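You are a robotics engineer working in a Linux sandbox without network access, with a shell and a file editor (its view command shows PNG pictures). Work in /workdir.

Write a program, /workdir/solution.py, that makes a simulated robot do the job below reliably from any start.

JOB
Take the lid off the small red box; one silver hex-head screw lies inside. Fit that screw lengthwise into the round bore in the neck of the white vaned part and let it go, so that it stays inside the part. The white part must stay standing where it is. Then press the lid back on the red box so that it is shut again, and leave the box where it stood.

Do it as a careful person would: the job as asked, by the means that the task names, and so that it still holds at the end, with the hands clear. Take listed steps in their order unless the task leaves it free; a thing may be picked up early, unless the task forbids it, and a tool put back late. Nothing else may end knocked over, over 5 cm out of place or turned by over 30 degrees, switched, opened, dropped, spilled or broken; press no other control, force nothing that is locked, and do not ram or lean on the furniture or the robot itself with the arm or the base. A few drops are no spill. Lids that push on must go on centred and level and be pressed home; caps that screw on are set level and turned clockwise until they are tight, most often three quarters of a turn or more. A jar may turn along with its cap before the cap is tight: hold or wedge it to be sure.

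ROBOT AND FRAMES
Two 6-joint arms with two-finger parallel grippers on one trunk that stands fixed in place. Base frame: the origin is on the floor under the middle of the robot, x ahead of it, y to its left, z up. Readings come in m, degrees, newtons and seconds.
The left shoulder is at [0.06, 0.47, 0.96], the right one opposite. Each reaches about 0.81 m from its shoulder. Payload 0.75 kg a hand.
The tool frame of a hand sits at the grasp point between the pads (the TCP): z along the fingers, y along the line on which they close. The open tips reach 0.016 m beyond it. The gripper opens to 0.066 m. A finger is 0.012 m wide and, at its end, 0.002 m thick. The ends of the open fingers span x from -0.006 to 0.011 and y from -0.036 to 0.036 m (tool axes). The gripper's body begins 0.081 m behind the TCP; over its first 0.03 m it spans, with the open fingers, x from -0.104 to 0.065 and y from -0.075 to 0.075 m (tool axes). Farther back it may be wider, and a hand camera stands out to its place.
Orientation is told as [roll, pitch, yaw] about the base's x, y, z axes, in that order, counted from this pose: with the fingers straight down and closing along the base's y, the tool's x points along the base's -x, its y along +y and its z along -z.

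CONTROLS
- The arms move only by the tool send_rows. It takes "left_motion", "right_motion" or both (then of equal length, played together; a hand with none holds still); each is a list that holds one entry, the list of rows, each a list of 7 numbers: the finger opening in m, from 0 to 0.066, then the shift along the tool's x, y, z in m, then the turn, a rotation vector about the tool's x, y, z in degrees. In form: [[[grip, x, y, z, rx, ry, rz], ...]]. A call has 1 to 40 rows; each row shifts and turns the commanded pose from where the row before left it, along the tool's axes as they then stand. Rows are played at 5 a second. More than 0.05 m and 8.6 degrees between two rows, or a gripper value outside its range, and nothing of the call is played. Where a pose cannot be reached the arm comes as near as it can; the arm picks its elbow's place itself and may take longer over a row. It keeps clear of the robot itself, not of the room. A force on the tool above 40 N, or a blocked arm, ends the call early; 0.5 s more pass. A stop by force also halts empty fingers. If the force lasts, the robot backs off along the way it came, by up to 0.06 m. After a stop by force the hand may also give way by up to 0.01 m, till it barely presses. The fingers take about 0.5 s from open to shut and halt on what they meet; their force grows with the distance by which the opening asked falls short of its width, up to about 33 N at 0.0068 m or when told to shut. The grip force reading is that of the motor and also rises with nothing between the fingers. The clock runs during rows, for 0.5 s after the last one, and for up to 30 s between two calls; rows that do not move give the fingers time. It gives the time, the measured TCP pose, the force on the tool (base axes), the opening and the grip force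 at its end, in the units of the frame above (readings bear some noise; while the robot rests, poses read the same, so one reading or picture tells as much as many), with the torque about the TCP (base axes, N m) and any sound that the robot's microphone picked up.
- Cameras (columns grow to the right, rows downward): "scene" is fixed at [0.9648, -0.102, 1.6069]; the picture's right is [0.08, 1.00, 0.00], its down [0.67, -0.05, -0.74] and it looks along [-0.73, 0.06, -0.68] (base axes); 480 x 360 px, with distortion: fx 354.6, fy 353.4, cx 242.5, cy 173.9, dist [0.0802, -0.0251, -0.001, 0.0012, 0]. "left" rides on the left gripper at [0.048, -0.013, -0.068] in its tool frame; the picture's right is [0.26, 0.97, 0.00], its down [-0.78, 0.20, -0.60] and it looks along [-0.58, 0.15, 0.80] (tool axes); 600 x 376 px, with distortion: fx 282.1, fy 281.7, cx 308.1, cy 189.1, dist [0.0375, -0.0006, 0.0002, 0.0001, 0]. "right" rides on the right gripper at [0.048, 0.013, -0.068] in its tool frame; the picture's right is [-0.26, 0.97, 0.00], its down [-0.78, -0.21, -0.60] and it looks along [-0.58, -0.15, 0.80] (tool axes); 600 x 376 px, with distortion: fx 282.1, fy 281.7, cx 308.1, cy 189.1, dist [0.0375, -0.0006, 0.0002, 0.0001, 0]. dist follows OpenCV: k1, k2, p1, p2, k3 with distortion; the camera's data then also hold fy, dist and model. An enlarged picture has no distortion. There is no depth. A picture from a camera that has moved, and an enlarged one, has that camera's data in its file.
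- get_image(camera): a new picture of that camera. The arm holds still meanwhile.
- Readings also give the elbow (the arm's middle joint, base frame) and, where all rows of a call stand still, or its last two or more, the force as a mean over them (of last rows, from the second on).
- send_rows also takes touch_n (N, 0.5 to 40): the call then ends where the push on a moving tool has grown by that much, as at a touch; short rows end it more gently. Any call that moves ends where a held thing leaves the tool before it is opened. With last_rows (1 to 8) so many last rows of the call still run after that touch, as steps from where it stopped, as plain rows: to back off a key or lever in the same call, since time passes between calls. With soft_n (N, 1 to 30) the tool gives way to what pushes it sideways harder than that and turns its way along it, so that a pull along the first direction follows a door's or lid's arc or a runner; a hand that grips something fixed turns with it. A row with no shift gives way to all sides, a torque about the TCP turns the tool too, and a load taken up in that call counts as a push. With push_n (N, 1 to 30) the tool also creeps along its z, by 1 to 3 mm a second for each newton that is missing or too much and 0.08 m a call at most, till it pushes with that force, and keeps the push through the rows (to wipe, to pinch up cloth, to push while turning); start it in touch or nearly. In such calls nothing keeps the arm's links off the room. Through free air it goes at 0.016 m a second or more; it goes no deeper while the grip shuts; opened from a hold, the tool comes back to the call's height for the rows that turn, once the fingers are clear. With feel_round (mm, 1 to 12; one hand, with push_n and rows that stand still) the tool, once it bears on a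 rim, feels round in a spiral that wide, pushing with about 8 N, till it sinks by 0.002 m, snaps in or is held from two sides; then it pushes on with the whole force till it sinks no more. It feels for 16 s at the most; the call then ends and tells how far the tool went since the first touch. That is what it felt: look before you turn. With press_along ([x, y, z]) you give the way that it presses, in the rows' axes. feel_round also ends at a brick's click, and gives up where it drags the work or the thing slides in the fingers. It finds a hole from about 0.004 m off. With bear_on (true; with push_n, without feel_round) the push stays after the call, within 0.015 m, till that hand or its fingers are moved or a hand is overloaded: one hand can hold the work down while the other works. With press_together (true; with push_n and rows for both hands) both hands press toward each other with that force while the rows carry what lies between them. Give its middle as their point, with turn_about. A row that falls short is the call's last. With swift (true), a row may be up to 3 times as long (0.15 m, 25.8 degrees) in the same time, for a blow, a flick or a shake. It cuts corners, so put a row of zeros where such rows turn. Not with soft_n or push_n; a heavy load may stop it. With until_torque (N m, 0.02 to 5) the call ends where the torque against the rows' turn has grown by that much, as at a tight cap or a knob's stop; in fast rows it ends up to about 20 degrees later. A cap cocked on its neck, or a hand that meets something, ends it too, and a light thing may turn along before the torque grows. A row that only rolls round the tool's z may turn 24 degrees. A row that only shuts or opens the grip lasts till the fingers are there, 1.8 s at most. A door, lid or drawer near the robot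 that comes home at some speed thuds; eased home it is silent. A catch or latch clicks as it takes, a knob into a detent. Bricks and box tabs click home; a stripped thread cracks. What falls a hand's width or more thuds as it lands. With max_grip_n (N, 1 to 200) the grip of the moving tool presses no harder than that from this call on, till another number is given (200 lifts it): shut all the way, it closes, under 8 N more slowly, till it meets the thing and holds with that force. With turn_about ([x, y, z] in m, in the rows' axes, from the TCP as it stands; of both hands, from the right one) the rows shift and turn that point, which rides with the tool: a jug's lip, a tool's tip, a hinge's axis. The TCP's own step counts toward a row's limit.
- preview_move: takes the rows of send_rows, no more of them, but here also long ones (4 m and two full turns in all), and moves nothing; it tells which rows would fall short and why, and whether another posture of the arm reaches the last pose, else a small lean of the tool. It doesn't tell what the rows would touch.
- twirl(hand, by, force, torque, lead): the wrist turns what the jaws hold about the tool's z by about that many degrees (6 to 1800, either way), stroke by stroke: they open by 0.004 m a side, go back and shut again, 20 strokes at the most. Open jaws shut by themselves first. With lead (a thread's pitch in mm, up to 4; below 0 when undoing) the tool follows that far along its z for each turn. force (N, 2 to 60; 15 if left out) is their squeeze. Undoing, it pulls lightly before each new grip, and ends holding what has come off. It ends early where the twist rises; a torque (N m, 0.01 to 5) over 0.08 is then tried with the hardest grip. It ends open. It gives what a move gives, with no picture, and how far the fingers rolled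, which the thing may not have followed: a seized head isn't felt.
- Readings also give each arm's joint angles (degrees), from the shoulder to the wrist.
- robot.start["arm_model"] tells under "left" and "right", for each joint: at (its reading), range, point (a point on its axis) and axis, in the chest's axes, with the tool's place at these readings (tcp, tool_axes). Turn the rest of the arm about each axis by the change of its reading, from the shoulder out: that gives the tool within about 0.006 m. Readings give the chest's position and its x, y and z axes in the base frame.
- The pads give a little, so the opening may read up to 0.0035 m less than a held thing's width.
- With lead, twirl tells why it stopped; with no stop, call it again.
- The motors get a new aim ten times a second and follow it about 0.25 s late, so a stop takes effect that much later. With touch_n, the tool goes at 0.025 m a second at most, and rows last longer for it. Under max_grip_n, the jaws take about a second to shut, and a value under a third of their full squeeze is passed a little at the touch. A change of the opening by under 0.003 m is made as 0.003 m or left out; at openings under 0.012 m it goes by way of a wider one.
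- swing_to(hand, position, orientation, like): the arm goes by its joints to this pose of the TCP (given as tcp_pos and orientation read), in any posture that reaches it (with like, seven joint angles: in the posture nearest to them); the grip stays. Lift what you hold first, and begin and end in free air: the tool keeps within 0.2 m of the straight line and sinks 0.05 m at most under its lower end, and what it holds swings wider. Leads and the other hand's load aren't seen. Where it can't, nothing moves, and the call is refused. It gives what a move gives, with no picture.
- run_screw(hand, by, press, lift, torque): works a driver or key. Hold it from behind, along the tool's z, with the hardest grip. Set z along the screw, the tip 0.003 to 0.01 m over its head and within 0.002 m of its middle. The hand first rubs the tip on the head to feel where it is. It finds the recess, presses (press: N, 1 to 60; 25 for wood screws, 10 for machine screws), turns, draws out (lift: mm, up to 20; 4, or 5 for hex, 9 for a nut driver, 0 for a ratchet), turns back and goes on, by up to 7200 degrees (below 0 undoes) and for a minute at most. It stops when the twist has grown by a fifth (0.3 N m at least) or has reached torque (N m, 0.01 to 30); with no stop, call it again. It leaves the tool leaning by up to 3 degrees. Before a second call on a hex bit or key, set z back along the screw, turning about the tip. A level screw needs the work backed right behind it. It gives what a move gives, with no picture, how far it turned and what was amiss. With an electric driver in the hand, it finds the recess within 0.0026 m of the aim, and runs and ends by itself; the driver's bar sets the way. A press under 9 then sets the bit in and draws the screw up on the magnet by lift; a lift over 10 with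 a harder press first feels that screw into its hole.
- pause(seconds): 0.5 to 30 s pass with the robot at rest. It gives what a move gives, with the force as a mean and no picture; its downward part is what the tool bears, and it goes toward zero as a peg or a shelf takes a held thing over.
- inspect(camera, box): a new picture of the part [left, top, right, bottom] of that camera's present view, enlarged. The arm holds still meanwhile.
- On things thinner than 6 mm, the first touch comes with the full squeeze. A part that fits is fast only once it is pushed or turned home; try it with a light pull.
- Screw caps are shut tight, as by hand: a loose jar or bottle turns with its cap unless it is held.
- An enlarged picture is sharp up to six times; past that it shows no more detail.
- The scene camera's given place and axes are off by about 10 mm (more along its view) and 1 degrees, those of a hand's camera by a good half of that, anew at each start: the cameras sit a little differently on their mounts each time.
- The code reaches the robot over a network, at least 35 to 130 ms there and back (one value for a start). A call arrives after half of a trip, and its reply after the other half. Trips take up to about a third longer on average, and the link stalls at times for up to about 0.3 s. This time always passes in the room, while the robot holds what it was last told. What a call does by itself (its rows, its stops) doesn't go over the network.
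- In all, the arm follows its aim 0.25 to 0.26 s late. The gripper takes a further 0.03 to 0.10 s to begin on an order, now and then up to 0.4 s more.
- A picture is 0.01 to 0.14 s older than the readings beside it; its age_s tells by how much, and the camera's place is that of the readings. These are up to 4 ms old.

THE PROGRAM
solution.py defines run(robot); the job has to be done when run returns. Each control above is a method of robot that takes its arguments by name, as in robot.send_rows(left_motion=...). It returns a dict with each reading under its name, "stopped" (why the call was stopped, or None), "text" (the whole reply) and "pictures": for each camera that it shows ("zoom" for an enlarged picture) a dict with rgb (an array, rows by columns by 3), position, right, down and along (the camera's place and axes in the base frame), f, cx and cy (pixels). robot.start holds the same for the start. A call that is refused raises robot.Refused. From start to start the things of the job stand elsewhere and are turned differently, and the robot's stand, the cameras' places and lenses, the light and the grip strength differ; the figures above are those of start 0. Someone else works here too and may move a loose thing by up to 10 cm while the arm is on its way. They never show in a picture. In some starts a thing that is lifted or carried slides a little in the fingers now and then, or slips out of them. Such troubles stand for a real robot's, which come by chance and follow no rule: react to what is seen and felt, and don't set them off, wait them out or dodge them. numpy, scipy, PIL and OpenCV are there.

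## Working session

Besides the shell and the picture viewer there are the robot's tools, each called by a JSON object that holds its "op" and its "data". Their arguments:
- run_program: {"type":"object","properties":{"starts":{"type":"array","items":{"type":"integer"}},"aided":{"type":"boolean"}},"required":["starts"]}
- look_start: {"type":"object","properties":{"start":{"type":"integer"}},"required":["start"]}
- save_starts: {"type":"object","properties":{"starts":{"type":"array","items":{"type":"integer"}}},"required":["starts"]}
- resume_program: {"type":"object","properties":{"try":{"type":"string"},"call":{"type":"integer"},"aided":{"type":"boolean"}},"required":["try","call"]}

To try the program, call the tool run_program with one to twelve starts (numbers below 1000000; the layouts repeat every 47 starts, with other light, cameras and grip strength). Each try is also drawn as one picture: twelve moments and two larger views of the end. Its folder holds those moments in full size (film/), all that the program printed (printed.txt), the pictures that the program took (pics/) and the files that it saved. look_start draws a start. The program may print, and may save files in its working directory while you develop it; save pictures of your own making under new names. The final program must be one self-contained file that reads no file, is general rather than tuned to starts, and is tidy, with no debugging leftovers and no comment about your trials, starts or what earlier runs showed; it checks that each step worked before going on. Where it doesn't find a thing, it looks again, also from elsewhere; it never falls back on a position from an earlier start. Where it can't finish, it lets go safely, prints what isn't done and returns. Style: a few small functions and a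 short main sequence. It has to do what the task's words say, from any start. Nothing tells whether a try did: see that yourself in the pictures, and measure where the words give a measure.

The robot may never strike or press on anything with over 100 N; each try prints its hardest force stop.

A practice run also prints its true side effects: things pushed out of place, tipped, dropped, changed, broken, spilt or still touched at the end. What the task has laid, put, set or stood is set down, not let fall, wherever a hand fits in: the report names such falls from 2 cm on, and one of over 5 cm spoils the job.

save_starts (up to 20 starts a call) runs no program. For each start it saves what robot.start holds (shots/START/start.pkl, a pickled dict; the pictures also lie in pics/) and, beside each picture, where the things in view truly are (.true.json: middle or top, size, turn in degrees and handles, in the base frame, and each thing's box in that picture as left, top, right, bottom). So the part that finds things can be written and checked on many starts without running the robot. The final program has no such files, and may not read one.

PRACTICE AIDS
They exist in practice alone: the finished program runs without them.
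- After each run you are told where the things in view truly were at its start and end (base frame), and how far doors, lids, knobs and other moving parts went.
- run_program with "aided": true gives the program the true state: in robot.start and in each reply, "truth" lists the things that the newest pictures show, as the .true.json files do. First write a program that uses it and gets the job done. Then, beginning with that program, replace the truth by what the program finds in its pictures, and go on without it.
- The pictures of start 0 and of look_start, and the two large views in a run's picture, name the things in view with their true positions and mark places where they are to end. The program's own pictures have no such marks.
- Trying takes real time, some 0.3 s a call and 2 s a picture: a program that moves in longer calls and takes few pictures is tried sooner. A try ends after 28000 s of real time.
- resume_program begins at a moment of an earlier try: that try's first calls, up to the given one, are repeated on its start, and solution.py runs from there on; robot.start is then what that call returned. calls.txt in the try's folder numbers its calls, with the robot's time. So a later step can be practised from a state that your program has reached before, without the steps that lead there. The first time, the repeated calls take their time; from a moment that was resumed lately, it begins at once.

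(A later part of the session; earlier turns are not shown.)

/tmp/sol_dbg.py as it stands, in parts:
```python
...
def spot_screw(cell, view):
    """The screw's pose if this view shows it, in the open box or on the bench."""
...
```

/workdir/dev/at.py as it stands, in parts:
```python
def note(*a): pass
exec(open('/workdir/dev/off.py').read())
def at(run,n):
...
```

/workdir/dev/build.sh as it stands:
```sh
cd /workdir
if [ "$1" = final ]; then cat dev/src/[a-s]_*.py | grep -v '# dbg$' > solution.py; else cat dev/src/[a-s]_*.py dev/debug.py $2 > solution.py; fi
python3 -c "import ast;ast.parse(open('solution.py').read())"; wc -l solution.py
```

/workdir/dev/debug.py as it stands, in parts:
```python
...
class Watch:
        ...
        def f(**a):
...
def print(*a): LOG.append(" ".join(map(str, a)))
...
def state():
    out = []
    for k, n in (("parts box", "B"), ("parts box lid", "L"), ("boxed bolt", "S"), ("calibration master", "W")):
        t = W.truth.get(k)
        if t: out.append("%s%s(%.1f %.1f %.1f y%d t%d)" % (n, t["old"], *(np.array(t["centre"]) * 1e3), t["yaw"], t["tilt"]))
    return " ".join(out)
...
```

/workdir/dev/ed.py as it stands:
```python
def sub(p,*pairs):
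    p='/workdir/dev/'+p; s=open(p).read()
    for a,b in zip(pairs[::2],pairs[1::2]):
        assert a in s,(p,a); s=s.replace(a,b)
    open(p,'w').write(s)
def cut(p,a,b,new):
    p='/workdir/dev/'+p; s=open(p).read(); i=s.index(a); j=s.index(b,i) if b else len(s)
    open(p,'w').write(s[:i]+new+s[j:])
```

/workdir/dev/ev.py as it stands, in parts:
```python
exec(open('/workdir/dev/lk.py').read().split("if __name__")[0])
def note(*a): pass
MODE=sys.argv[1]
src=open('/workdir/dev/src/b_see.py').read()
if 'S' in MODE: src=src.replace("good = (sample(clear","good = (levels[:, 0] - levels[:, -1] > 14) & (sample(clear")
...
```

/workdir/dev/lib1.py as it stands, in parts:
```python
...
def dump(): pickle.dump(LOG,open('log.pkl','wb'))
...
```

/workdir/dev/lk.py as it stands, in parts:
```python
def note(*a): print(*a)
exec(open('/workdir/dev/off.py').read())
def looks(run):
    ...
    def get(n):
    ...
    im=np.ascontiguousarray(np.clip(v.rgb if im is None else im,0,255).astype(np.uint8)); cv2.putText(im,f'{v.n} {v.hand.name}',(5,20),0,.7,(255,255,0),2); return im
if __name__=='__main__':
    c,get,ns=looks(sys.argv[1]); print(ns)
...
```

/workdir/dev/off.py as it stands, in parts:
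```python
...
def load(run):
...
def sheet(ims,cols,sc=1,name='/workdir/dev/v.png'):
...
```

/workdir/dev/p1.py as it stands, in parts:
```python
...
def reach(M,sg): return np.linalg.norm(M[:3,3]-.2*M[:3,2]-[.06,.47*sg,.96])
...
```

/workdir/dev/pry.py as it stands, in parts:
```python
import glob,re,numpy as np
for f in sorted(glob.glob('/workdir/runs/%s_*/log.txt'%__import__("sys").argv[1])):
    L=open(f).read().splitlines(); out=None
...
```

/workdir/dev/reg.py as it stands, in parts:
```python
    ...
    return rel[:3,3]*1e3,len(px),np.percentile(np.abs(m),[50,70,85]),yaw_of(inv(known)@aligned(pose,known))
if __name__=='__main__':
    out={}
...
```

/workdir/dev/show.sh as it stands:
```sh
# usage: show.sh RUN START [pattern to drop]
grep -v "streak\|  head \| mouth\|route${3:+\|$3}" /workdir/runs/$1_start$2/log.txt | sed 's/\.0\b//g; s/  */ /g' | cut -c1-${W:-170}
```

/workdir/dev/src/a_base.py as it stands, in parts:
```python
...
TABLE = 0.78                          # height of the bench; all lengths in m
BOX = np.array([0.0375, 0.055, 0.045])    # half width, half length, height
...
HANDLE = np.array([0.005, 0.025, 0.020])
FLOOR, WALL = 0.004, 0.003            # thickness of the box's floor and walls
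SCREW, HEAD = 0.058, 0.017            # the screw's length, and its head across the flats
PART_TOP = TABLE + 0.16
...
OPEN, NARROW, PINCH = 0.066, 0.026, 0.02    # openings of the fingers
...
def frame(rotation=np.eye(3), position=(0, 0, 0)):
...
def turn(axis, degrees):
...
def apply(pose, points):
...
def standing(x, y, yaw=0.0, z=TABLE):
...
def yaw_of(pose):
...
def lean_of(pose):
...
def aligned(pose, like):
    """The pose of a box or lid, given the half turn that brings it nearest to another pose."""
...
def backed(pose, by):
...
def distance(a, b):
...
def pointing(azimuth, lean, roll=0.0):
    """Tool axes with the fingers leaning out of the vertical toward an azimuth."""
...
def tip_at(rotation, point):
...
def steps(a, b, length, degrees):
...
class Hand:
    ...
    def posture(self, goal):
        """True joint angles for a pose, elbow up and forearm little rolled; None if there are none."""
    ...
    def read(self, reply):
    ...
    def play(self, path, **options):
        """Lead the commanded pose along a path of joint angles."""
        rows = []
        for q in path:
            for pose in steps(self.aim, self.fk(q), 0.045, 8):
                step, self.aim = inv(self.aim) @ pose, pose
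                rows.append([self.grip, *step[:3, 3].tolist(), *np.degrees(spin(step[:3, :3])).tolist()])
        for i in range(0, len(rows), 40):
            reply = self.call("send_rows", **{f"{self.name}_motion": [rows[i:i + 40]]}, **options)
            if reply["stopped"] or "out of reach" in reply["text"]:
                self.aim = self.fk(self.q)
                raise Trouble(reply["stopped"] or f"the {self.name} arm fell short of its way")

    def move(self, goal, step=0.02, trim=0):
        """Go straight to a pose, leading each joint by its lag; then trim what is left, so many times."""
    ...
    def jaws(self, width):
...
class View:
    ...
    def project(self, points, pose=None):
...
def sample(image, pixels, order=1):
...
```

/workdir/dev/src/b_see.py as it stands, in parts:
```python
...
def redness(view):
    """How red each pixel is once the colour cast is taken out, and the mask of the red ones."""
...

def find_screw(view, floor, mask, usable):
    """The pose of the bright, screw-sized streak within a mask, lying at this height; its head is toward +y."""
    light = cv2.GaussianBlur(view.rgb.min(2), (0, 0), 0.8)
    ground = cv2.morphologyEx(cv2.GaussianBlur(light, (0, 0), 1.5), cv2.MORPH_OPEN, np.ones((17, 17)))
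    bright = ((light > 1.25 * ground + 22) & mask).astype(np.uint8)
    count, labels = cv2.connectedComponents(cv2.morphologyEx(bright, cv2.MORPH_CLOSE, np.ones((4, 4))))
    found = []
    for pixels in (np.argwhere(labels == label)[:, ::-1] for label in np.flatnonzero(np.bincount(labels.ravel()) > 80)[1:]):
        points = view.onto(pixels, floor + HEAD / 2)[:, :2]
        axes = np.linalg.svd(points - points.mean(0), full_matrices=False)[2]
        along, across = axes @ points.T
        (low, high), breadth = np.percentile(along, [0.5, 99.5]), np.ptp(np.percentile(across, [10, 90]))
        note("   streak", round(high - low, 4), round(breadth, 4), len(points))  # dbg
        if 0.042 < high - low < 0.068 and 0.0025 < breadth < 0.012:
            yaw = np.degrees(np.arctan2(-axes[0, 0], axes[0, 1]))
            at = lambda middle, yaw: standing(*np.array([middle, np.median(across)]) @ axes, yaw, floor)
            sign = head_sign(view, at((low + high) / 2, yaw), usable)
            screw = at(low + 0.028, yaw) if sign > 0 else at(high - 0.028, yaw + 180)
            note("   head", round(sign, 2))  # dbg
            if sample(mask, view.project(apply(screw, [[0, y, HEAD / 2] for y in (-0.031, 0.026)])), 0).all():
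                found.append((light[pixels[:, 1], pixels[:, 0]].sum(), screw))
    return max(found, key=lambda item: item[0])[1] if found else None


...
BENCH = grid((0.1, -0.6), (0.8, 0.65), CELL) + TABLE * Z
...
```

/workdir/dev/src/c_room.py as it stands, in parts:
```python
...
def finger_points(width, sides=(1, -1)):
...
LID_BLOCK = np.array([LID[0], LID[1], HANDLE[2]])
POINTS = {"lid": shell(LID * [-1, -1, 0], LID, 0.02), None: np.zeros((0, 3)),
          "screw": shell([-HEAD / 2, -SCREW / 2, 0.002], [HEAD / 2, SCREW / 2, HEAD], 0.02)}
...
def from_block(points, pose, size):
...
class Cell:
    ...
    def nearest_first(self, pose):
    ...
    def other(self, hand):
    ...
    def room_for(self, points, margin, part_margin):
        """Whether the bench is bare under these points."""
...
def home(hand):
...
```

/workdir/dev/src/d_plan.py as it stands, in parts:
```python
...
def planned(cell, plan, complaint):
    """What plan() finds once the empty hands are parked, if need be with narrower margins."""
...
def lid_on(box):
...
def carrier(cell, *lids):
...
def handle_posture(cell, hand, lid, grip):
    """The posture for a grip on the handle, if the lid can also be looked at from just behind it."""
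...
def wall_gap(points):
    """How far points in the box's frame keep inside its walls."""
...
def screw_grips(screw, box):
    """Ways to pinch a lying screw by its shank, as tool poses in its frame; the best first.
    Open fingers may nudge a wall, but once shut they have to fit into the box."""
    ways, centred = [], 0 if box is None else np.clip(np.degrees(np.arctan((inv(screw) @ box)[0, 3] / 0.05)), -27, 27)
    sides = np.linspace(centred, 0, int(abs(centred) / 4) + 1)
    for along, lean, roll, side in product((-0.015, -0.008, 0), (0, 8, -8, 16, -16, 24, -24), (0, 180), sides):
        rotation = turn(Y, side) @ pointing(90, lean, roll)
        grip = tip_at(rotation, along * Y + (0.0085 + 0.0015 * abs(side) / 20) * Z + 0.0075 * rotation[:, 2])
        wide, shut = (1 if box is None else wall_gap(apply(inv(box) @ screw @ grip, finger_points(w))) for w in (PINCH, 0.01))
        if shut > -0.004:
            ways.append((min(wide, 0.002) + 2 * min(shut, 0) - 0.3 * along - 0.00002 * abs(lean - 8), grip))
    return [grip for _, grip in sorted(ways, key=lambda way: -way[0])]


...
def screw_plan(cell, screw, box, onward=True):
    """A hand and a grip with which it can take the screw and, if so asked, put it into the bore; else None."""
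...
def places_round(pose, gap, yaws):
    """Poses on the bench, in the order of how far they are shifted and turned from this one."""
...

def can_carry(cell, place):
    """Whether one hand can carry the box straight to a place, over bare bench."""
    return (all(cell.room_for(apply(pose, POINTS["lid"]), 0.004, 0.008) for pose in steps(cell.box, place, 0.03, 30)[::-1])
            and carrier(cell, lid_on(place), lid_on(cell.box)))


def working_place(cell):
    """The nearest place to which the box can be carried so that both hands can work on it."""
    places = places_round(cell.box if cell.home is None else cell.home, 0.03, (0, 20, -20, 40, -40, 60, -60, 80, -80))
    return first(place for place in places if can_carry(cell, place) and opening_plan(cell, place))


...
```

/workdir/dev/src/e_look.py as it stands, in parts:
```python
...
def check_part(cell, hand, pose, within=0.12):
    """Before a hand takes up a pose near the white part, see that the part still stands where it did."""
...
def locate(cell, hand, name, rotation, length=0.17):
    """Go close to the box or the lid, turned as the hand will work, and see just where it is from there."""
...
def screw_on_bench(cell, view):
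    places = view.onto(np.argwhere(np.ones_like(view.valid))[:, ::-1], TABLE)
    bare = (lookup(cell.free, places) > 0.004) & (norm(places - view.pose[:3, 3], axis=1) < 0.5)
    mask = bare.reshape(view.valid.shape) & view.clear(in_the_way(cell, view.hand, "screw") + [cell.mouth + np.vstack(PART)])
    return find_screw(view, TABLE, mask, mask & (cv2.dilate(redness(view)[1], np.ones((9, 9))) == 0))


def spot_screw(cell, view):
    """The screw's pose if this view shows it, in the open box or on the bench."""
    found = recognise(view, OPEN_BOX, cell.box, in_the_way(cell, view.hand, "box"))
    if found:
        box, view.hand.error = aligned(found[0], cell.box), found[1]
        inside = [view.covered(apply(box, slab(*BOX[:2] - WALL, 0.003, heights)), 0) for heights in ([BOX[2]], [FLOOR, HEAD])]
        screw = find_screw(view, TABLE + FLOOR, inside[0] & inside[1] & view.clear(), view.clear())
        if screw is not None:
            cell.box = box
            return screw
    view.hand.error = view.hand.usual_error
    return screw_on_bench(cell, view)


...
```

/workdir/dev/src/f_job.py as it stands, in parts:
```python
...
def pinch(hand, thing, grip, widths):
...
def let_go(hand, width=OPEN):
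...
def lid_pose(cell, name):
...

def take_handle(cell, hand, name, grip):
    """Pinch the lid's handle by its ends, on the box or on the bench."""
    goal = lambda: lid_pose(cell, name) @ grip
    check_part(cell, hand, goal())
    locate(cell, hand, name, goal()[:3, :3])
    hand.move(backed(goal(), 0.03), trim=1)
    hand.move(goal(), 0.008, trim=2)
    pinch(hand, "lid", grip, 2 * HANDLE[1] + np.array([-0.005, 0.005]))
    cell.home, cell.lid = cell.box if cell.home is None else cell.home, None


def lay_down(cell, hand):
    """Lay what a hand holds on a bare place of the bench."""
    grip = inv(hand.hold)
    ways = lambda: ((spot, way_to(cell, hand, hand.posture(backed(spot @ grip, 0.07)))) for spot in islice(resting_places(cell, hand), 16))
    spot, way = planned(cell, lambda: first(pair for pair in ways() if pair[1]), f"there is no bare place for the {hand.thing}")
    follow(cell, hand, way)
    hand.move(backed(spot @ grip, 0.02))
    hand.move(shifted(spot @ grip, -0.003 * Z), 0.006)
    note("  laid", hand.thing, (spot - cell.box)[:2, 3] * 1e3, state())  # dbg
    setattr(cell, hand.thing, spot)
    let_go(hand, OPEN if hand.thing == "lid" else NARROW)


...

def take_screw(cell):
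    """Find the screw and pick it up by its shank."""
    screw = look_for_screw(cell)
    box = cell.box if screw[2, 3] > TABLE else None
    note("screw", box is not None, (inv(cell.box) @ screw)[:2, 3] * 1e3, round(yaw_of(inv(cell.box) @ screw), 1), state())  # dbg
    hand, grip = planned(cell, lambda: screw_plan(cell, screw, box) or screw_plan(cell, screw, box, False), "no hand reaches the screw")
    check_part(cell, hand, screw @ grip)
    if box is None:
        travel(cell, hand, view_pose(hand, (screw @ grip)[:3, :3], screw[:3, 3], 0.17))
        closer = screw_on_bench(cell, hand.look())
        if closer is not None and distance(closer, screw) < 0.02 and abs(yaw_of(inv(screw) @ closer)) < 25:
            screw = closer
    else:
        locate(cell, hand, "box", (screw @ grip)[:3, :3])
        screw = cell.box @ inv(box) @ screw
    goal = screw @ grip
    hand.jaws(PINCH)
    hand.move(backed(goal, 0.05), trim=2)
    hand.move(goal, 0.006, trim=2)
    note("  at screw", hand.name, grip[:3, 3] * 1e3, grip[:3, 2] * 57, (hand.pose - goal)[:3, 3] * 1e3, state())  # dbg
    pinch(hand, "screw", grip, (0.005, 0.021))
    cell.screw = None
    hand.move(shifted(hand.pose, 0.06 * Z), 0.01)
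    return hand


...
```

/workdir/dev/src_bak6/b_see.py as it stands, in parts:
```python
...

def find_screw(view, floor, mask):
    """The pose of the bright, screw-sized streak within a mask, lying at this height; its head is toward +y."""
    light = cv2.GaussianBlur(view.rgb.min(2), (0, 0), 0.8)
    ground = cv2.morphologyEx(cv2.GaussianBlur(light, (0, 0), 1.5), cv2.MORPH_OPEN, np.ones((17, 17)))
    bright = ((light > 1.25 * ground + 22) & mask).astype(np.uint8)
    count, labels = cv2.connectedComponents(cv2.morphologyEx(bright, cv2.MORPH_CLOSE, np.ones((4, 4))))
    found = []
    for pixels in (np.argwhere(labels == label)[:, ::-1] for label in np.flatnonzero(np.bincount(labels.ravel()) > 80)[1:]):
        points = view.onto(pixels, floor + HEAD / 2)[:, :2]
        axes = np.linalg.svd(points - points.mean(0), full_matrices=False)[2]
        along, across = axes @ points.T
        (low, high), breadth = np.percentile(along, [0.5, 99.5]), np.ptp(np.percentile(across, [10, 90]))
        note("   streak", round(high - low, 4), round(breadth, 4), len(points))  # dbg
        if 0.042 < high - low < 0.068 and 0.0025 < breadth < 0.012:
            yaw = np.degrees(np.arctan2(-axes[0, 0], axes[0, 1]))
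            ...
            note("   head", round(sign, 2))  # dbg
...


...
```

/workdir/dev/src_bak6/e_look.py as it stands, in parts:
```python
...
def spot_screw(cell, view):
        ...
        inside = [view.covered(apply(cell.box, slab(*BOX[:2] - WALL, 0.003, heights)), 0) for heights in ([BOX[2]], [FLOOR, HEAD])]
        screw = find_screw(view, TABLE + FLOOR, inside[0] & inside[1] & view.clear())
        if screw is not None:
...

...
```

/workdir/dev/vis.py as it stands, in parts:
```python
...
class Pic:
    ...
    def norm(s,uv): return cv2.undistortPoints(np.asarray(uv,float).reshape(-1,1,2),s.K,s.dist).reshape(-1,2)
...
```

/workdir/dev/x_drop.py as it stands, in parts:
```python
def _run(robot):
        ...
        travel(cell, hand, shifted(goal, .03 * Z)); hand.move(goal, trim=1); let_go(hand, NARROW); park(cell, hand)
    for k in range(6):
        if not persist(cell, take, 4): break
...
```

```bash
cd /workdir && cat > dev/scr.py <<'E'
# dataset of screw sightings: the view, the streak's pose and the truth
def note(*a): pass
exec(open('/workdir/dev/lk.py').read().split("if __name__")[0].replace('def note(*a): print(*a)',''))
import re
D=[]
_hs=head_sign
def head_sign(view,screw,usable):
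    global LAST; LAST.append((screw,usable)); return _hs(view,screw,usable)
for run in sorted(glob.glob('/workdir/runs/1[012][0-9]_start*')+glob.glob('/workdir/runs/1[3-9][0-9]_start*')):
    try: c,get,ns=looks(run.split('/')[-1]); log=open(run+'/log.txt').read()
    except Exception as e: continue
    for m in re.finditer(r'^ *(\d+) screw (True|False)',log,re.M):
        n=int(m[1])
        if n not in ns: continue
        v=get(n); t=v.truth
        if 'boxed bolt' not in t: continue
        b,s=t['parts box'],t['boxed bolt']; LAST=[]
        c.box=standing(*b['centre'][:2],b['yaw']+90); c.lid=None; c.mouth=np.r_[t['calibration master']['centre'][:2],PART_TOP]; c.shut=False
        c.free=np.ones(BENCH.shape[:2])
        o=c.other(v.hand); o.q=o.posture(home(o))
        try: f=spot_screw(c,v)
        except Exception as e: print(run,n,e); continue
        if f is None: print(run[-14:],n,'none'); continue
        mid,us=min(LAST,key=lambda l:distance(l[0],f))
        true=standing(*s['centre'][:2],s['yaw']+90,f[2,3])
        if m[2]=='True': true=aligned(c.box,standing(0,0,b['yaw']+90))@inv(standing(*b['centre'][:2],b['yaw']+90))@true
        D.append(dict(run=run.split('/')[-1],n=n,rgb=v.rgb.astype(np.uint8),K=v.K,cam=v.pose,mid=mid,usable=us,found=f,true=true,box=c.box if m[2]=='True' else None))
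pickle.dump(D,open('/tmp/scr.pkl','wb')); print(len(D))
for d in D:
    e=inv(d['true'])@d['found']
    if abs(yaw_of(e))>10 or norm(e[:2,3])>.005: print(d['run'],d['n'],d['box'] is not None,e[:2,3]*1e3,round(yaw_of(e)))
E
time python3 dev/scr.py
```

```text
s/116_start103 138 none
s/122_start113 131 none
s/125_start134 112 none
s/127_start164 111 none
s/129_start166 321 none
123
116_start104 286 False [-6.17 -7.31] 3
123_start124 156 True [-2.29 -2.65] 174
125_start141 115 True [-1.06  0.88] 179
128_start115 149 True [0.93 2.7 ] -175
128_start115 170 True [2.89 2.38] -177
128_start115 191 True [1.72 3.08] -175
128_start115 214 True [2.37 2.38] -174
128_start115 237 True [1.44 0.55] -176
129_start115 133 True [ 0.15 -1.84] -180
129_start115 249 True [ 1.65 -0.18] -173
129_start166 282 True [-1.34  2.94] 177
129_start167 223 True [1.62 1.2 ] -180
129_start167 257 True [1.66 1.92] -177
129_start167 288 True [ 0.76 -2.43] -179
129_start167 326 True [ 1.91 -3.09] -178
129_start168 140 True [ 0.71 -2.7 ] -179
129_start168 145 True [ 0.49 -1.84] -180
129_start168 150 True [ 0.7 -1.4] 179
129_start168 156 True [ 0.55 -1.88] 180
129_start170 153 True [-1.39 -1.76] 175
129_start170 196 True [ 2.24 -1.89] -173
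129_start170 235 True [-0.79  1.18] -180
129_start170 260 True [-0.95  1.91] 179
129_start170 325 True [1.02 2.67] -175
129_start170 359 True [0.77 3.1 ] -179
real	0m44.958s
user	0m42.476s
sys	0m2.654s
```

```bash
cd /workdir && cat > /tmp/p.py <<'E'
def note(*a): pass
exec(open('/workdir/dev/off.py').read())
D=pickle.load(open('/tmp/scr.pkl','rb'))
def proj(d,p):
    p=apply(inv(d['cam']),p)@d['K'].T; return p[...,:2]/p[...,2:]
def patch(d,res=.0005,L=.042,Wd=.02):
    s=d['mid']
    if (inv(d['true'])@s)[0,0]<0: s=s@frame(turn(Z,180))
    mid,ax=apply(s,HEAD/2*Z),s[:3,1]; ac=np.cross(ax,d['cam'][:3,3]-mid); ac/=norm(ac)
    y,x=np.meshgrid(np.arange(-L,L+1e-6,res),np.arange(-Wd,Wd+1e-6,res))
    px=proj(d,mid+y[...,None]*ax+x[...,None]*ac)
    return np.dstack([sample(d['rgb'][...,k],px) for k in range(3)]),sample(d['usable'],px,0)
if __name__=='__main__':
    bad=[d for d in D if abs(yaw_of(inv(d['true'])@d['found']))>90]; good=[d for d in D if abs(yaw_of(inv(d['true'])@d['found']))<90]
    ims=[np.clip(patch(d)[0]*1.3,0,255) for d in bad+good[::2]]
    sheet([np.pad(i,((2,2),(2,2),(0,0))) for i in ims],8,1.15)
E
python3 /tmp/p.py
```

```text
(no output)
```

View /workdir/dev/v.png

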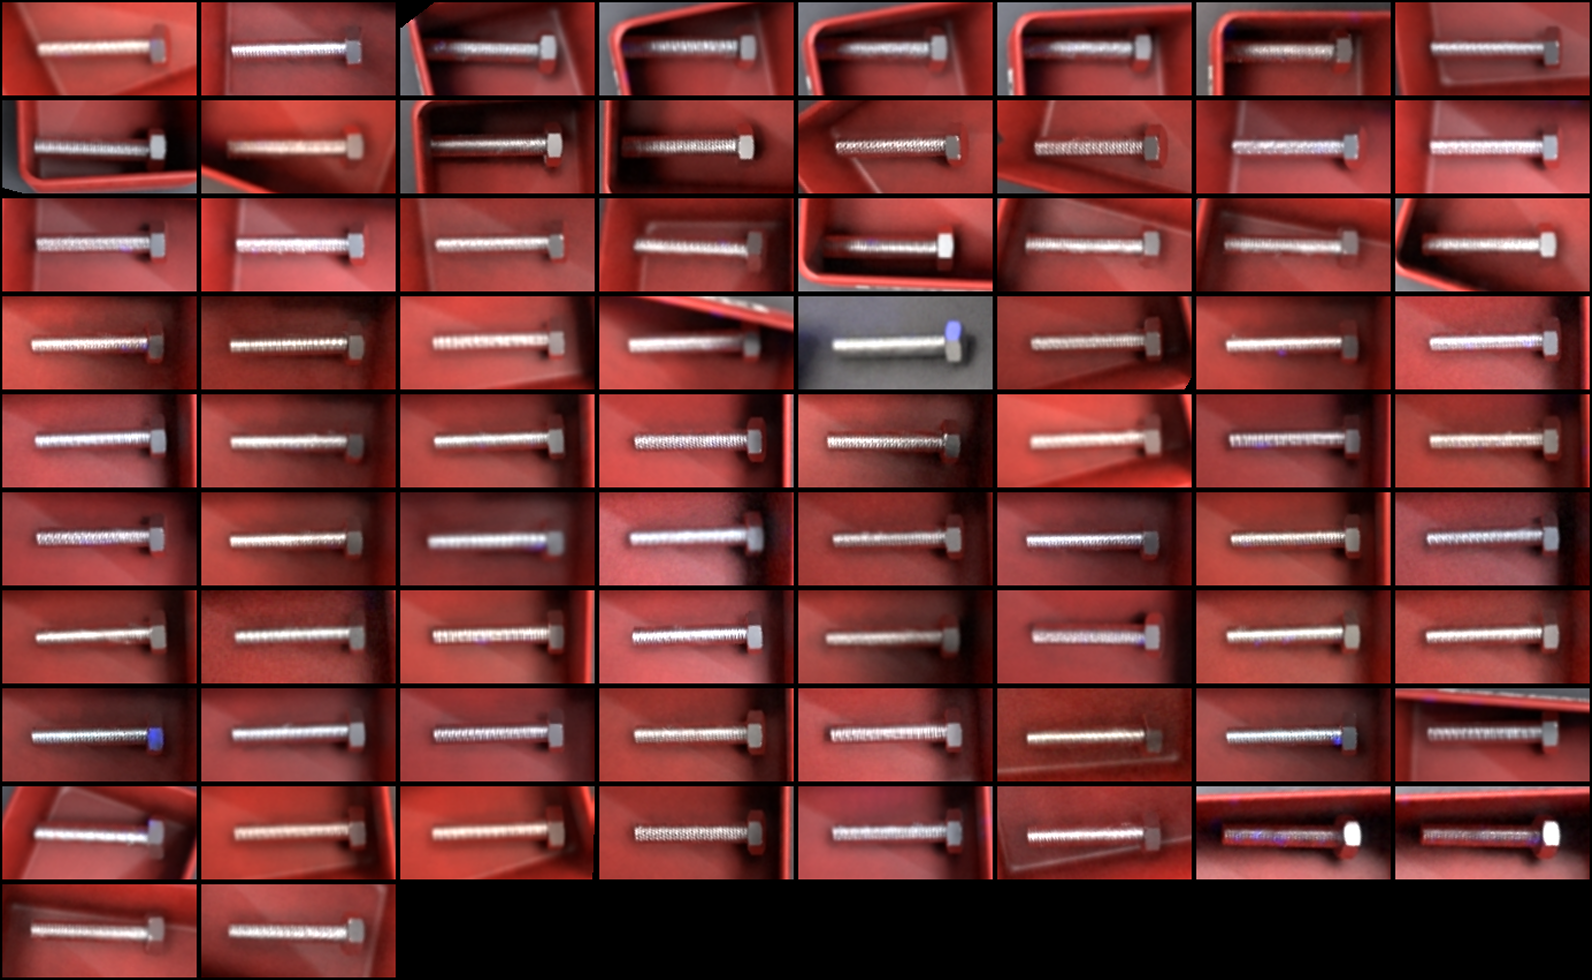

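```bash
cd /workdir && cat > /tmp/q.py <<'E'
exec(open('/tmp/p.py').read().split("if __name__")[0])
def prof(d):
    im,us=patch(d); y=np.arange(-.042,.042+1e-6,.0005); x=np.arange(-.02,.02+1e-6,.0005)
    return im,us,x,y
def feats(d):
    im,us,x,y=prof(d); out=[]
    light=im.min(2); grey=(im.min(2)+5)/(im.max(2)+5)
    for img in (light,np.log(light+12),grey):
      for lo,hi in ((.021,.028),(.019,.027)):
        w=[]
        for e in (1,-1):
            p=img[np.abs(x)<.0121][:,(e*y>lo)&(e*y<hi)].mean(1)
            p=np.maximum(p-np.percentile(p,25),0); w.append(p.sum()/p.max()*.5)
        out.append(w[0]-w[1])
    # flank difference against the shank next to it
    L=np.log(im+12); L=L-0.6*L.mean(2,keepdims=True)
    for a,b in ((.0035,.006),(.004,.0095)):
        w=[]
        for e in (1,-1):
            fl=L[(np.abs(x)>a)&(np.abs(x)<b)]
            w.append(np.abs(fl[:,(e*y>.021)&(e*y<.027)].mean(1)-fl[:,(e*y>.010)&(e*y<.017)].mean(1)).mean())
        out.append((w[0]-w[1])*30)
    return out
F=np.array([feats(d) for d in D])
for k in range(F.shape[1]): print(k,(F[:,k]<0).sum(),np.sort(F[:,k])[:6],np.median(F[:,k]))
for k in range(F.shape[1]): print(k,[(D[i]['run'][-8:],D[i]['n']) for i in np.argsort(F[:,k])[:3]])
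print([ (d['run'],F[i]) for i,d in enumerate(D) if d['box'] is None])
E
python3 /tmp/q.py
```

```text
0 0 [1.18 2.31 2.33 2.39 2.51 2.52] 4.0306005
1 0 [0.27 0.57 0.87 1.16 1.19 1.26] 2.451532
2 2 [-0.59 -0.01  0.92  1.38  1.67  1.69] 3.8813696
3 4 [-1.12 -0.96 -0.52 -0.44  0.28  0.44] 2.2131734
4 0 [0.2  0.47 1.17 1.85 1.86 2.18] 3.701541
5 0 [0.4  0.59 0.8  0.93 0.93 0.98] 2.3808494
6 7 [-4.02 -2.39 -1.25 -0.96 -0.61 -0.53] 3.8281806
7 13 [-4.71 -4.25 -4.12 -3.71 -3.69 -3.51] 3.1320767
0 [('start124', 156), ('start170', 235), ('start169', 148)]
1 [('start124', 156), ('start115', 195), ('start155', 111)]
2 [('start124', 156), ('start166', 282), ('start115', 156)]
3 [('start166', 282), ('start124', 156), ('start115', 195)]
4 [('start104', 160), ('start124', 156), ('start115', 237)]
5 [('start124', 156), ('start104', 160), ('start165', 105)]
6 [('start115', 191), ('start170', 235), ('start115', 149)]
7 [('start115', 237), ('start167', 257), ('start115', 191)]
[('116_start104', array([7.57, 2.38, 7.01, 2.83, 3.79, 4.37, 5.05, 4.37], dtype=float32))]
```

```bash
cd /workdir && python3 - <<'E'
exec(open('/workdir/dev/ed.py').read())
cut('src/b_see.py','def head_sign(','def find_screw(','''def head_sign(view, light, screw):
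    """How much broader a streak is at its +y end than at its -y end."""
    middle, axis = apply(screw, HEAD / 2 * Z), screw[:3, 1]
    across = np.cross(axis, view.pose[:3, 3] - middle)
    line = middle + np.outer(np.linspace(-0.012, 0.012, 49), across / norm(across))

    def breadth(end):
        profile = sample(light, view.project(line + end * np.linspace(0.021, 0.028, 15)[:, None, None] * axis)).mean(0)
        profile = np.maximum(profile - np.percentile(profile, 25), 1e-3)
        return profile.sum() / profile.max()

    return breadth(1) - breadth(-1)


''')
sub('src/b_see.py','def find_screw(view, floor, mask, usable):','def find_screw(view, floor, mask):',
 'sign = head_sign(view, at((low + high) / 2, yaw), usable)','sign = head_sign(view, light, at((low + high) / 2, yaw))')
sub('src/e_look.py','return find_screw(view, TABLE, mask, mask & (cv2.dilate(redness(view)[1], np.ones((9, 9))) == 0))','return find_screw(view, TABLE, mask)',
 'inside[0] & inside[1] & view.clear(), view.clear())','inside[0] & inside[1] & view.clear())')
sub('src/a_base.py','''        for q in path:
            for pose in steps(self.aim''','''        for q in np.clip(path, *(self.limits + [0.01, -0.01]).T):
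            for pose in steps(self.aim''')
sub('src/d_plan.py','''    sides = np.linspace(centred, 0, int(abs(centred) / 4) + 1)
''','''    sides, fingers = np.linspace(centred, 0, int(abs(centred) / 4) + 1), [finger_points(width) for width in (PINCH, 0.01)]
''','''wall_gap(apply(inv(box) @ screw @ grip, finger_points(w))) for w in (PINCH, 0.01))''','''wall_gap(apply(inv(box) @ screw @ grip, points)) for points in fingers)''')
cut('src/d_plan.py','def can_carry(','def working_place(','''def way_is_bare(cell, place):
    """Whether the box can go straight to a place over bare bench."""
    clear = lambda points: cell.room_for(points, 0.004, 0.008) and (cell.lid is None or from_block(points, cell.lid, LID_BLOCK) > 0.006)
    return all(clear(apply(pose, POINTS["lid"])) for pose in steps(cell.box, place, 0.03, 30)[::-1])


def can_carry(cell, place):
    return way_is_bare(cell, place) and carrier(cell, lid_on(place), lid_on(cell.box))


def sliding_plan(cell, screw):
    """A place for the open box at which the screw in it can be taken, and a hand and a grip on a wall to slide it there."""
    places = (place for place in places_round(cell.box, 0.03, (0, 25, -25, 50, -50)) if way_is_bare(cell, place))
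    for place in islice(places, 1, 120):
        if screw_plan(cell, place @ inv(cell.box) @ screw, place, cell.caution == 1):
            for lean, hand, yaw, roll in product((0, 15, -15, 30, -30), cell.nearest_first(place), (90, 270, 0, 180), (0, 180)):
                grip = tip_at(pointing(yaw, lean, roll), turn(Z, yaw) @ Y * (BOX - WALL / 2) - 0.012 * Z)
                if all(handle_posture(cell, hand, lid_on(box), grip) is not None for box in (cell.box, place)):
                    return place, hand, grip
    return None


''')
cut('src/f_job.py','def take_handle(','def lay_down(','''def reach_for(cell, hand, name, grip, width):
    """Bring open fingers to a grip, given in the lid's frame, on the box or on the lid that lies on the bench."""
    goal = lambda: lid_pose(cell, name) @ grip
    check_part(cell, hand, goal())
    locate(cell, hand, name, goal()[:3, :3])
    hand.jaws(width)
    hand.move(backed(goal(), 0.03), trim=1)
    hand.move(goal(), 0.008, trim=2)


def take_handle(cell, hand, name, grip):
    """Pinch the lid's handle by its ends."""
    reach_for(cell, hand, name, grip, OPEN)
    pinch(hand, "lid", grip, 2 * HANDLE[1] + np.array([-0.005, 0.005]))
    cell.home, cell.lid = cell.box if cell.home is None else cell.home, None


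''')
sub('src/f_job.py','''def take_screw(cell):''','''def slide_box(cell, screw):
    """Slide the open box by one of its walls to where the screw in it is in reach."""
    place, hand, grip = planned(cell, lambda: sliding_plan(cell, screw), "no hand reaches the screw")
    note("slide", hand.name, (place - cell.box)[:2, 3] * 1e3, round(yaw_of(inv(cell.box) @ place)), grip[:3, 3] * 1e3, round(lean_of(grip)))  # dbg
    reach_for(cell, hand, "box", grip, NARROW)
    hand.jaws(0)
    note("  on wall", hand.width, state())  # dbg
    hand.move(lid_on(place) @ grip, 0.01)
    cell.box = place
    let_go(hand, NARROW)


def take_screw(cell):''',
'''    hand, grip = planned(cell, lambda: screw_plan(cell, screw, box) or screw_plan(cell, screw, box, False), "no hand reaches the screw")
''','''    try:
        hand, grip = planned(cell, lambda: screw_plan(cell, screw, box) or screw_plan(cell, screw, box, False), "no hand reaches the screw")
    except Trouble:
        if box is not None:
            slide_box(cell, screw)
        raise
''')
E
sed -i 's/^def head_sign(view,screw,usable):/def head_sign(view,light,screw):/; s/LAST.append((screw,usable)); return _hs(view,screw,usable)/LAST.append((screw,light>-1)); return _hs(view,light,screw)/' dev/scr.py
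python3 dev/scr.py; python3 - <<'E'
def note(*a): pass
exec(open('/workdir/dev/off.py').read())
D=pickle.load(open('/tmp/scr.pkl','rb'))
E=np.array([np.r_[(inv(d['true'])@d['found'])[:2,3]*1e3,yaw_of(inv(d['true'])@d['found'])] for d in D]); print(E.mean(0),E.std(0),np.abs(E).max(0))
E
W=200 bash dev/show.sh 128 153 | sed -n '/shutting/,$p'
```

```text
s/116_start103 138 none
s/122_start113 131 none
s/125_start134 112 none
s/127_start164 111 none
s/129_start115 133 none
s/129_start115 249 none
s/129_start166 321 none
s/129_start167 223 none
s/129_start170 196 none
119
116_start104 286 False [-6.17 -7.31] 3
128_start115 149 True [0.67 5.45] 5
128_start115 170 True [2.71 5.27] 3
128_start115 191 True [ 0.95 12.05] 5
128_start115 214 True [1.89 6.92] 6
128_start115 237 True [1.02 7.26] 4
129_start167 257 True [1.45 6.19] 3
129_start170 235 True [-0.81  5.43] 0
[ 0.15 -0.05 -0.66] [1.18 2.07 2.69] [ 6.17 12.05  8.31]
194 shutting right 0
208 located box right [-3.4 -0.1] -0.5 [-0. 0.1 0.1 0.2 0.2 -0. ] ('off', array([-2.5, -6.9]))
210 located lid right [-2.3 2.6] -0 [-0. -0.1 0. 0.3 0.1 0. ] ('off', array([-3.1, -3.7]))
216 gripped lid 0.0488 B(491 -157 802 y-32 t0) L(413 -241 790 y-30 t0) S~(443 23 834 y-59 t94) W(442 26 860 y72 t0)
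219 held lid [-2.1 -0.1 -0.1] [ 0.2 -0.3 0. ] [0.1 0.2 0.3]
222 landed [ 1. 2.7 -2.2] B(491 -157 802 y-32 t0) L(492 -154 835 y-32 t0) S~(443
225 pressed 14 [ 0.8 2.8 -2.7] B(491 -157 802 y-32 t0) L(491 -154 835 y-32 t0) S~(443
242 rim [ 4.5 -1.4] 1.3 [-2.7 -0.8 -0.7] [1. 0.1 0.7] 90 [0.1 0.4 0.5] ('true', array([3.9, 1.3]), 0, 0)
246 landed [-0.1 1.5 -2.5] B(491 -157 802 y-32 t0) L(489 -154 835 y-33 t0) S~(443
249 pressed 14 [-0.2 1.5 -2.9] B(491 -157 802 y-32 t0) L(489 -154 835 y-33 t0) S~(443
260 rim [1.5 2.1] -1.9 [-3.4 1.9 -0.4] [ 0.2 0.9 -1.9] 113 [0.1 0.3 0.5] ('true', array([2.2, 3.9]), -1, 0)
264 landed [ 1.8 1.6 -1.4] B(491 -157 802 y-32 t0) L(492 -154 836 y-31 t0) S~(443
267 pressed 14 [ 1.3 1.3 -2.8] B(491 -157 802 y-32 t0) L(491 -154 835 y-31 t0) S~(443
272 rim [ 5.2 -2. ] 0.6 [-1.7 1.4 0.6] [0.1 0.2 1.3] 144 [0.1 0.2 0.4] ('true', array([3.1, 0.7]), 1, 0)
276 landed [-0.1 1.4 -2.2] B(493 -155 802 y-32 t0) L(488 -155 835 y-32 t0) S~(443
279 pressed 14 [-0.3 1.6 -2.7] B(492 -155 802 y-32 t0) L(487 -155 835 y-32 t0) S~(443
286 rim [-0.3 1.4] 1.2 [-4.9 3.4 0.1] [-0.2 -0.9 2.4] 109 [0.2 0.5 0.7] ('true', array([-1.8, 4.8]), 0, 0)
290 landed [ 2. 1. -0.9] B(492 -154 802 y-32 t0) L(492 -153 836 y-33 t0) S~(443
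 TEXT 292 heard: snap
292 pressed 14 [ 2.2 0.7 -2.1] B(492 -153 802 y-32 t0) L(492 -153 835 y-33 t0) S~(443
295 done put_lid_on B(491 -153 802 y-32 t0) L(491 -153 835 y-33 t0) S~(443 23 834 y-59 t94) W(442 26 860 y72 t0)
301 located box right [1.8 2.6] 0.2 [-0. -0. 0.1 0.3 0.2 0. ] ('off', array([-1.7, -5.4]))
302 carry right [-10.2 2.8] -57
318 located box right [ 0.1 -0. ] 0.1 [ 0. -0. 0.1 0.2 0.2 -0. ] ('off', array([-1.7, -5.4]))
324 gripped lid 0.0488 B(491 -153 803 y-32 t0) L(491 -153 835 y-33 t0) S~(443 23 834 y-59 t94) W(442 26 860 y72 t0)
336 located box right [-1.8 1.3] 0.4 [-0. -0. 0.1 0.3 0.2 0. ] ('off', array([-1.8, -6.2]))
337 done put_box_back B(479 -148 802 y-89 t0) L(479 -148 835 y-90 t0) S~(443 23 834 y-59 t94) W(442 26 860 y72 t0)
339 done clear_hands B(479 -148 802 y-89 t0) L(479 -148 835 y-90 t0) S~(443 23 834 y-59 t94) W(442 26 860 y72 t0)
cpu 17 sim 537.1 calls 339
```

```bash
cd /workdir && cat > /tmp/q.py <<'E'
exec(open('/tmp/p.py').read().split("if __name__")[0])
from scipy.ndimage import uniform_filter1d
R=[]
for d in D:
    im,us=patch(d,L=.04,Wd=.012); y=np.arange(-.04,.04+1e-6,.0005)
    light=cv2.GaussianBlur(im.min(2),(0,0),1.2)
    s=d['mid']; off=(inv(d['true'])@s)[1,3]
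    out=[off,(inv(d['true'])@d['found'])[1,3]]
    for win in (9,13):
        p=uniform_filter1d(light,win,axis=1); p=np.maximum(p-np.percentile(p,25,axis=0),1e-3)
        top=p.max(0); ok=(np.abs(y)>.017)&(np.abs(y)<.033)
        for k in (0.1,0.25):
            b=p.sum(0)/(top+k*np.median(top[np.abs(y)<.02]))
            out.append(off+y[np.argmax(b*ok)]-.0255)
    R.append(out)
R=np.array(R)*1e3
print(np.median(R,0),R.std(0)); print(np.sort(R,0)[:6]); print(np.sort(R,0)[-6:])
E
python3 /tmp/q.py
```

```text
[-0.46 -0.59 -0.43 -0.61 -0.13 -0.46] [1.72 2.07 8.91 6.58 7.47 6.6 ]
[[ -7.51  -7.31 -56.62 -55.22 -55.61 -55.22]
 [ -2.45  -2.04 -55.22 -45.12 -55.22 -44.62]
 [ -1.98  -1.68 -55.11  -8.01  -7.51  -8.01]
 [ -1.9   -1.49  -8.01  -4.57  -2.51  -4.57]
 [ -1.8   -1.48  -3.01  -2.9   -2.48  -2.51]
 [ -1.75  -1.46  -2.9   -2.7   -1.95  -2.48]]
[[ 3.83  5.43  4.43  1.88  5.65  1.88]
 [ 3.9   5.45  4.87  2.17  5.87  3.67]
 [ 4.06  6.19  4.93  2.17  6.56  3.94]
 [ 4.07  6.92  5.15  2.68  7.17  4.18]
 [ 4.65  7.26  6.67  3.44  7.17  5.17]
 [ 7.56 12.05  6.67  5.15  7.18  5.65]]
```

```bash
cd /workdir && grep -n -A24 "^def find_screw" dev/src/b_see.py | head -30; python3 - <<'E'
exec(open('/workdir/dev/ed.py').read())
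cut('src/b_see.py','''        if 0.042 < high - low < 0.068''','''    return max(found, key''','''        yaw = np.degrees(np.arctan2(-axes[0, 0], axes[0, 1]))
        screw = standing(*np.array([(low + high) / 2, np.median(across)]) @ axes, yaw, floor)
        beyond = view.project(apply(screw, [[0, end * ((high - low) / 2 + 0.002), HEAD / 2] for end in (1, -1)]))
        if 0.042 < high - low < 0.068 and 0.0025 < breadth < 0.012 and (high - low > 0.052 or sample(mask, beyond, 0).all()):
            note("   head", round(head_sign(view, light, screw), 2))  # dbg
            found.append((light[pixels[:, 1], pixels[:, 0]].sum(), screw @ frame(turn(Z, 180 * (head_sign(view, light, screw) < 0)))))
''')
E
python3 dev/scr.py; sed -i 's/^        take_screw(cell)/        cell.holding("screw") or take_screw(cell)/; s/for k in range(6)/for k in range(4)/' dev/x_drop.py; bash dev/build.sh; cat dev/x_drop.py >> solution.py
```

```text
145:def find_screw(view, floor, mask):
146-    """The pose of the bright, screw-sized streak within a mask, lying at this height; its head is toward +y."""
147-    light = cv2.GaussianBlur(view.rgb.min(2), (0, 0), 0.8)
148-    ground = cv2.morphologyEx(cv2.GaussianBlur(light, (0, 0), 1.5), cv2.MORPH_OPEN, np.ones((17, 17)))
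149-    bright = ((light > 1.25 * ground + 22) & mask).astype(np.uint8)
150-    count, labels = cv2.connectedComponents(cv2.morphologyEx(bright, cv2.MORPH_CLOSE, np.ones((4, 4))))
151-    found = []
152-    for pixels in (np.argwhere(labels == label)[:, ::-1] for label in np.flatnonzero(np.bincount(labels.ravel()) > 80)[1:]):
153-        points = view.onto(pixels, floor + HEAD / 2)[:, :2]
154-        axes = np.linalg.svd(points - points.mean(0), full_matrices=False)[2]
155-        along, across = axes @ points.T
156-        (low, high), breadth = np.percentile(along, [0.5, 99.5]), np.ptp(np.percentile(across, [10, 90]))
157-        note("   streak", round(high - low, 4), round(breadth, 4), len(points))  # dbg
158-        if 0.042 < high - low < 0.068 and 0.0025 < breadth < 0.012:
159-            yaw = np.degrees(np.arctan2(-axes[0, 0], axes[0, 1]))
160-            at = lambda middle, yaw: standing(*np.array([middle, np.median(across)]) @ axes, yaw, floor)
161-            sign = head_sign(view, light, at((low + high) / 2, yaw))
162-            screw = at(low + 0.028, yaw) if sign > 0 else at(high - 0.028, yaw + 180)
163-            note("   head", round(sign, 2))  # dbg
164-            if sample(mask, view.project(apply(screw, [[0, y, HEAD / 2] for y in (-0.031, 0.026)])), 0).all():
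165-                found.append((light[pixels[:, 1], pixels[:, 0]].sum(), screw))
166-    return max(found, key=lambda item: item[0])[1] if found else None
167-
168-
169-# ---------------------------------------------------------------- the white part and the bench
s/116_start103 138 none
s/122_start113 131 none
s/125_start134 112 none
s/127_start164 111 none
s/129_start166 321 none
123
116_start104 286 False [-6.16 -7.51] 3
128_start115 191 True [1.33 7.56] 5
128_start115 214 True [2.13 4.65] 6
1713 solution.py
```

{"op": "run_program", "data": {"starts": [168,169,171,172], "aided": true}}

```text
start 168: the program ran to its end; ended at 998 s after 394 calls; force stops 0; side effects: none; picture: runs/130_start168/film.png
truly, at the start (base frame, m): parts box middle [0.545, -0.05, 0.802], turned -90.0 degrees; calibration master middle [0.43, 0.162, 0.86], turned 73.0 degrees; parts box lid middle [0.545, -0.05, 0.835], turned -90.0 degrees; data plug middle [0.65, 0.276, 1.226], turned -120.0 degrees; wing nut middle [0.485, 0.3, 0.79], turned -90.0 degrees
truly, at the end (base frame, m): parts box middle [0.536, -0.099, 0.802], turned -67.0 degrees; boxed bolt middle [0.551, -0.13, 0.789], turned -157.0 degrees; calibration master middle [0.43, 0.162, 0.86], turned 73.0 degrees; green data cable middle [0.654, 0.341, 1.241]; data plug middle [0.65, 0.276, 1.226], turned -120.0 degrees; grey trigger cable middle [0.654, 0.332, 1.27]; parts box lid middle [0.431, -0.158, 0.79], turned -69.0 degrees; trigger plug middle [0.659, 0.281, 1.268], turned -120.0 degrees
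survey: a hand does not get a good sight of the box
survey: a hand does not get a good sight of the box
survey: a hand does not get a good sight of the box
take: stopped in row 5 (right hand): the held thing left the tool; the commanded pose is now the measured one
take: stopped in row 5 (right hand): the held thing left the tool; the commanded pose is now the measured one
cpu 30 sim 997.9 calls 394 | B(536.0 -99.0 802.0 y-67 t0) L(431.0 -158.0 790.0 y-69 t0) S(551.0 -130.0 789.0 y-157 t172) W(430.0 162.0 860.0 y73 t0)

start 169: the program ran to its end; ended at 479 s after 209 calls; force stops 0; side effects: none; picture: runs/130_start169/film.png
truly, at the start (base frame, m): parts box middle [0.43, 0.035, 0.802], turned -90.0 degrees; calibration master middle [0.49, 0.269, 0.86], turned -17.0 degrees; data plug middle [0.6, 0.276, 1.226], turned -120.0 degrees; green data cable middle [0.604, 0.341, 1.241]; grey trigger cable middle [0.604, 0.332, 1.27]; trigger plug middle [0.609, 0.281, 1.268], turned -120.0 degrees; wing nut middle [0.37, 0.385, 0.79], turned -90.0 degrees; parts box lid middle [0.43, 0.035, 0.835], turned -90.0 degrees
truly, at the end (base frame, m): parts box middle [0.418, 0.046, 0.802], turned -86.0 degrees; boxed bolt middle [0.402, 0.068, 0.79], turned 101.0 degrees; calibration master middle [0.49, 0.269, 0.86], turned -17.0 degrees; wing nut middle [0.37, 0.385, 0.79], turned -90.0 degrees; green data cable middle [0.604, 0.341, 1.241]; data plug middle [0.6, 0.276, 1.226], turned -120.0 degrees; grey trigger cable middle [0.604, 0.332, 1.27]; parts box lid middle [0.347, 0.204, 0.79], turned -89.0 degrees; trigger plug middle [0.609, 0.281, 1.268], turned -120.0 degrees
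cpu 15 sim 478.8 calls 209 | B(418.0 46.0 802.0 y-86 t0) L(347.0 204.0 790.0 y-89 t0) S(402.0 68.0 790.0 y101 t119) W(490.0 269.0 860.0 y-17 t0)

start 171: the program ran to its end; ended at 490 s after 242 calls; force stops 0; side effects: none; picture: runs/130_start171/film.png
truly, at the start (base frame, m): parts box middle [0.43, -0.097, 0.802], turned -90.0 degrees; calibration master middle [0.475, 0.125, 0.86], turned 24.0 degrees; parts box lid middle [0.43, -0.097, 0.835], turned -90.0 degrees; data plug middle [0.6, 0.176, 1.226], turned -120.0 degrees; camera box data socket middle [0.629, 0.159, 1.226], slid to -0.0 (shut 0.0, open 0.0); trigger plug middle [0.609, 0.181, 1.268], turned -120.0 degrees; green data cable middle [0.604, 0.241, 1.241]; grey trigger cable middle [0.604, 0.232, 1.27]; wing nut middle [0.37, 0.253, 0.79], turned -90.0 degrees; camera box trigger socket middle [0.637, 0.165, 1.268], slid to 0.0 (shut 0.0, open 0.0); swirler casting middle [0.61, -0.235, 0.86], turned 170.0 degrees; swirler casting middle [0.62, -0.095, 0.86], turned -170.0 degrees
truly, at the end (base frame, m): parts box middle [0.447, -0.105, 0.802], turned -73.0 degrees; boxed bolt middle [0.425, -0.07, 0.813], turned -67.0 degrees; calibration master middle [0.475, 0.125, 0.86], turned 24.0 degrees; wing nut middle [0.37, 0.253, 0.79], turned -90.0 degrees; green data cable middle [0.604, 0.241, 1.241]; parts box lid middle [0.352, -0.196, 0.79], turned -69.0 degrees; grey trigger cable middle [0.604, 0.232, 1.27]; black link cable middle [0.657, 0.339, 1.161]; data plug middle [0.6, 0.176, 1.226], turned -120.0 degrees; trigger plug middle [0.609, 0.181, 1.268], turned -120.0 degrees; camera box data socket middle [0.629, 0.159, 1.226], slid to -0.0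 (shut 0.0, open 0.0); camera box trigger socket middle [0.637, 0.165, 1.268], slid to 0.0 (shut 0.0, open 0.0); swirler casting middle [0.61, -0.235, 0.86], turned 170.0 degrees
truly, parts that move: camera box data socket slides from 0 (shut) to 0 (open) mm: -0 at the start, -0 to -0 on the way, -0 at the end; camera box trigger socket slides from 0 (shut) to 0 (open) mm: 0 at the start, 0 to 0 on the way, 0 at the end; spray can button slides from 0 (shut) to 4 (open) mm: -0 at the start, -0 to -0 on the way, -0 at the end
cpu 14 sim 489.8 calls 242 | B(447.0 -105.0 802.0 y-73 t0) L(352.0 -196.0 790.0 y-69 t0) S(425.0 -70.0 813.0 y-67 t86) W(475.0 125.0 860.0 y24 t0)

start 172: the program ran to its end; ended at 542 s after 278 calls; force stops 0; side effects: none; picture: runs/130_start172/film.png
truly, at the start (base frame, m): parts box middle [0.48, 0.027, 0.802], turned -90.0 degrees; calibration master middle [0.46, 0.187, 0.86], turned 7.0 degrees; parts box lid middle [0.48, 0.027, 0.835], turned -90.0 degrees; data plug middle [0.65, 0.276, 1.226], turned -120.0 degrees; camera box data socket middle [0.679, 0.259, 1.226], slid to -0.0 (shut 0.0, open 0.0); trigger plug middle [0.659, 0.281, 1.268], turned -120.0 degrees; green data cable middle [0.654, 0.341, 1.241]; grey trigger cable middle [0.654, 0.332, 1.27]; wing nut middle [0.42, 0.377, 0.79], turned -90.0 degrees; camera box trigger socket middle [0.687, 0.265, 1.268], slid to 0.0 (shut 0.0, open 0.0)
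truly, at the end (base frame, m): parts box middle [0.434, -0.035, 0.802], turned -56.0 degrees; boxed bolt middle [0.411, 0.0, 0.792], turned 51.0 degrees; calibration master middle [0.46, 0.187, 0.86], turned 7.0 degrees; green data cable middle [0.654, 0.341, 1.241]; data plug middle [0.65, 0.276, 1.226], turned -120.0 degrees; grey trigger cable middle [0.654, 0.332, 1.27]; trigger plug middle [0.659, 0.281, 1.268], turned -120.0 degrees; camera box data socket middle [0.679, 0.259, 1.226], slid to -0.0 (shut 0.0, open 0.0); parts box lid middle [0.469, -0.155, 0.79], turned -66.0 degrees
truly, parts that move: camera box data socket slides from 0 (shut) to 0 (open) mm: -0 at the start, -0 to -0 on the way, -0 at the end; camera box trigger socket slides from 0 (shut) to 0 (open) mm: 0 at the start, 0 to 0 on the way, 0 at the end
cpu 22 sim 542.3 calls 278 | B(434.0 -35.0 802.0 y-56 t0) L(469.0 -155.0 790.0 y-66 t0) S(411.0 0.0 792.0 y51 t60) W(460.0 187.0 860.0 y7 t0)
```

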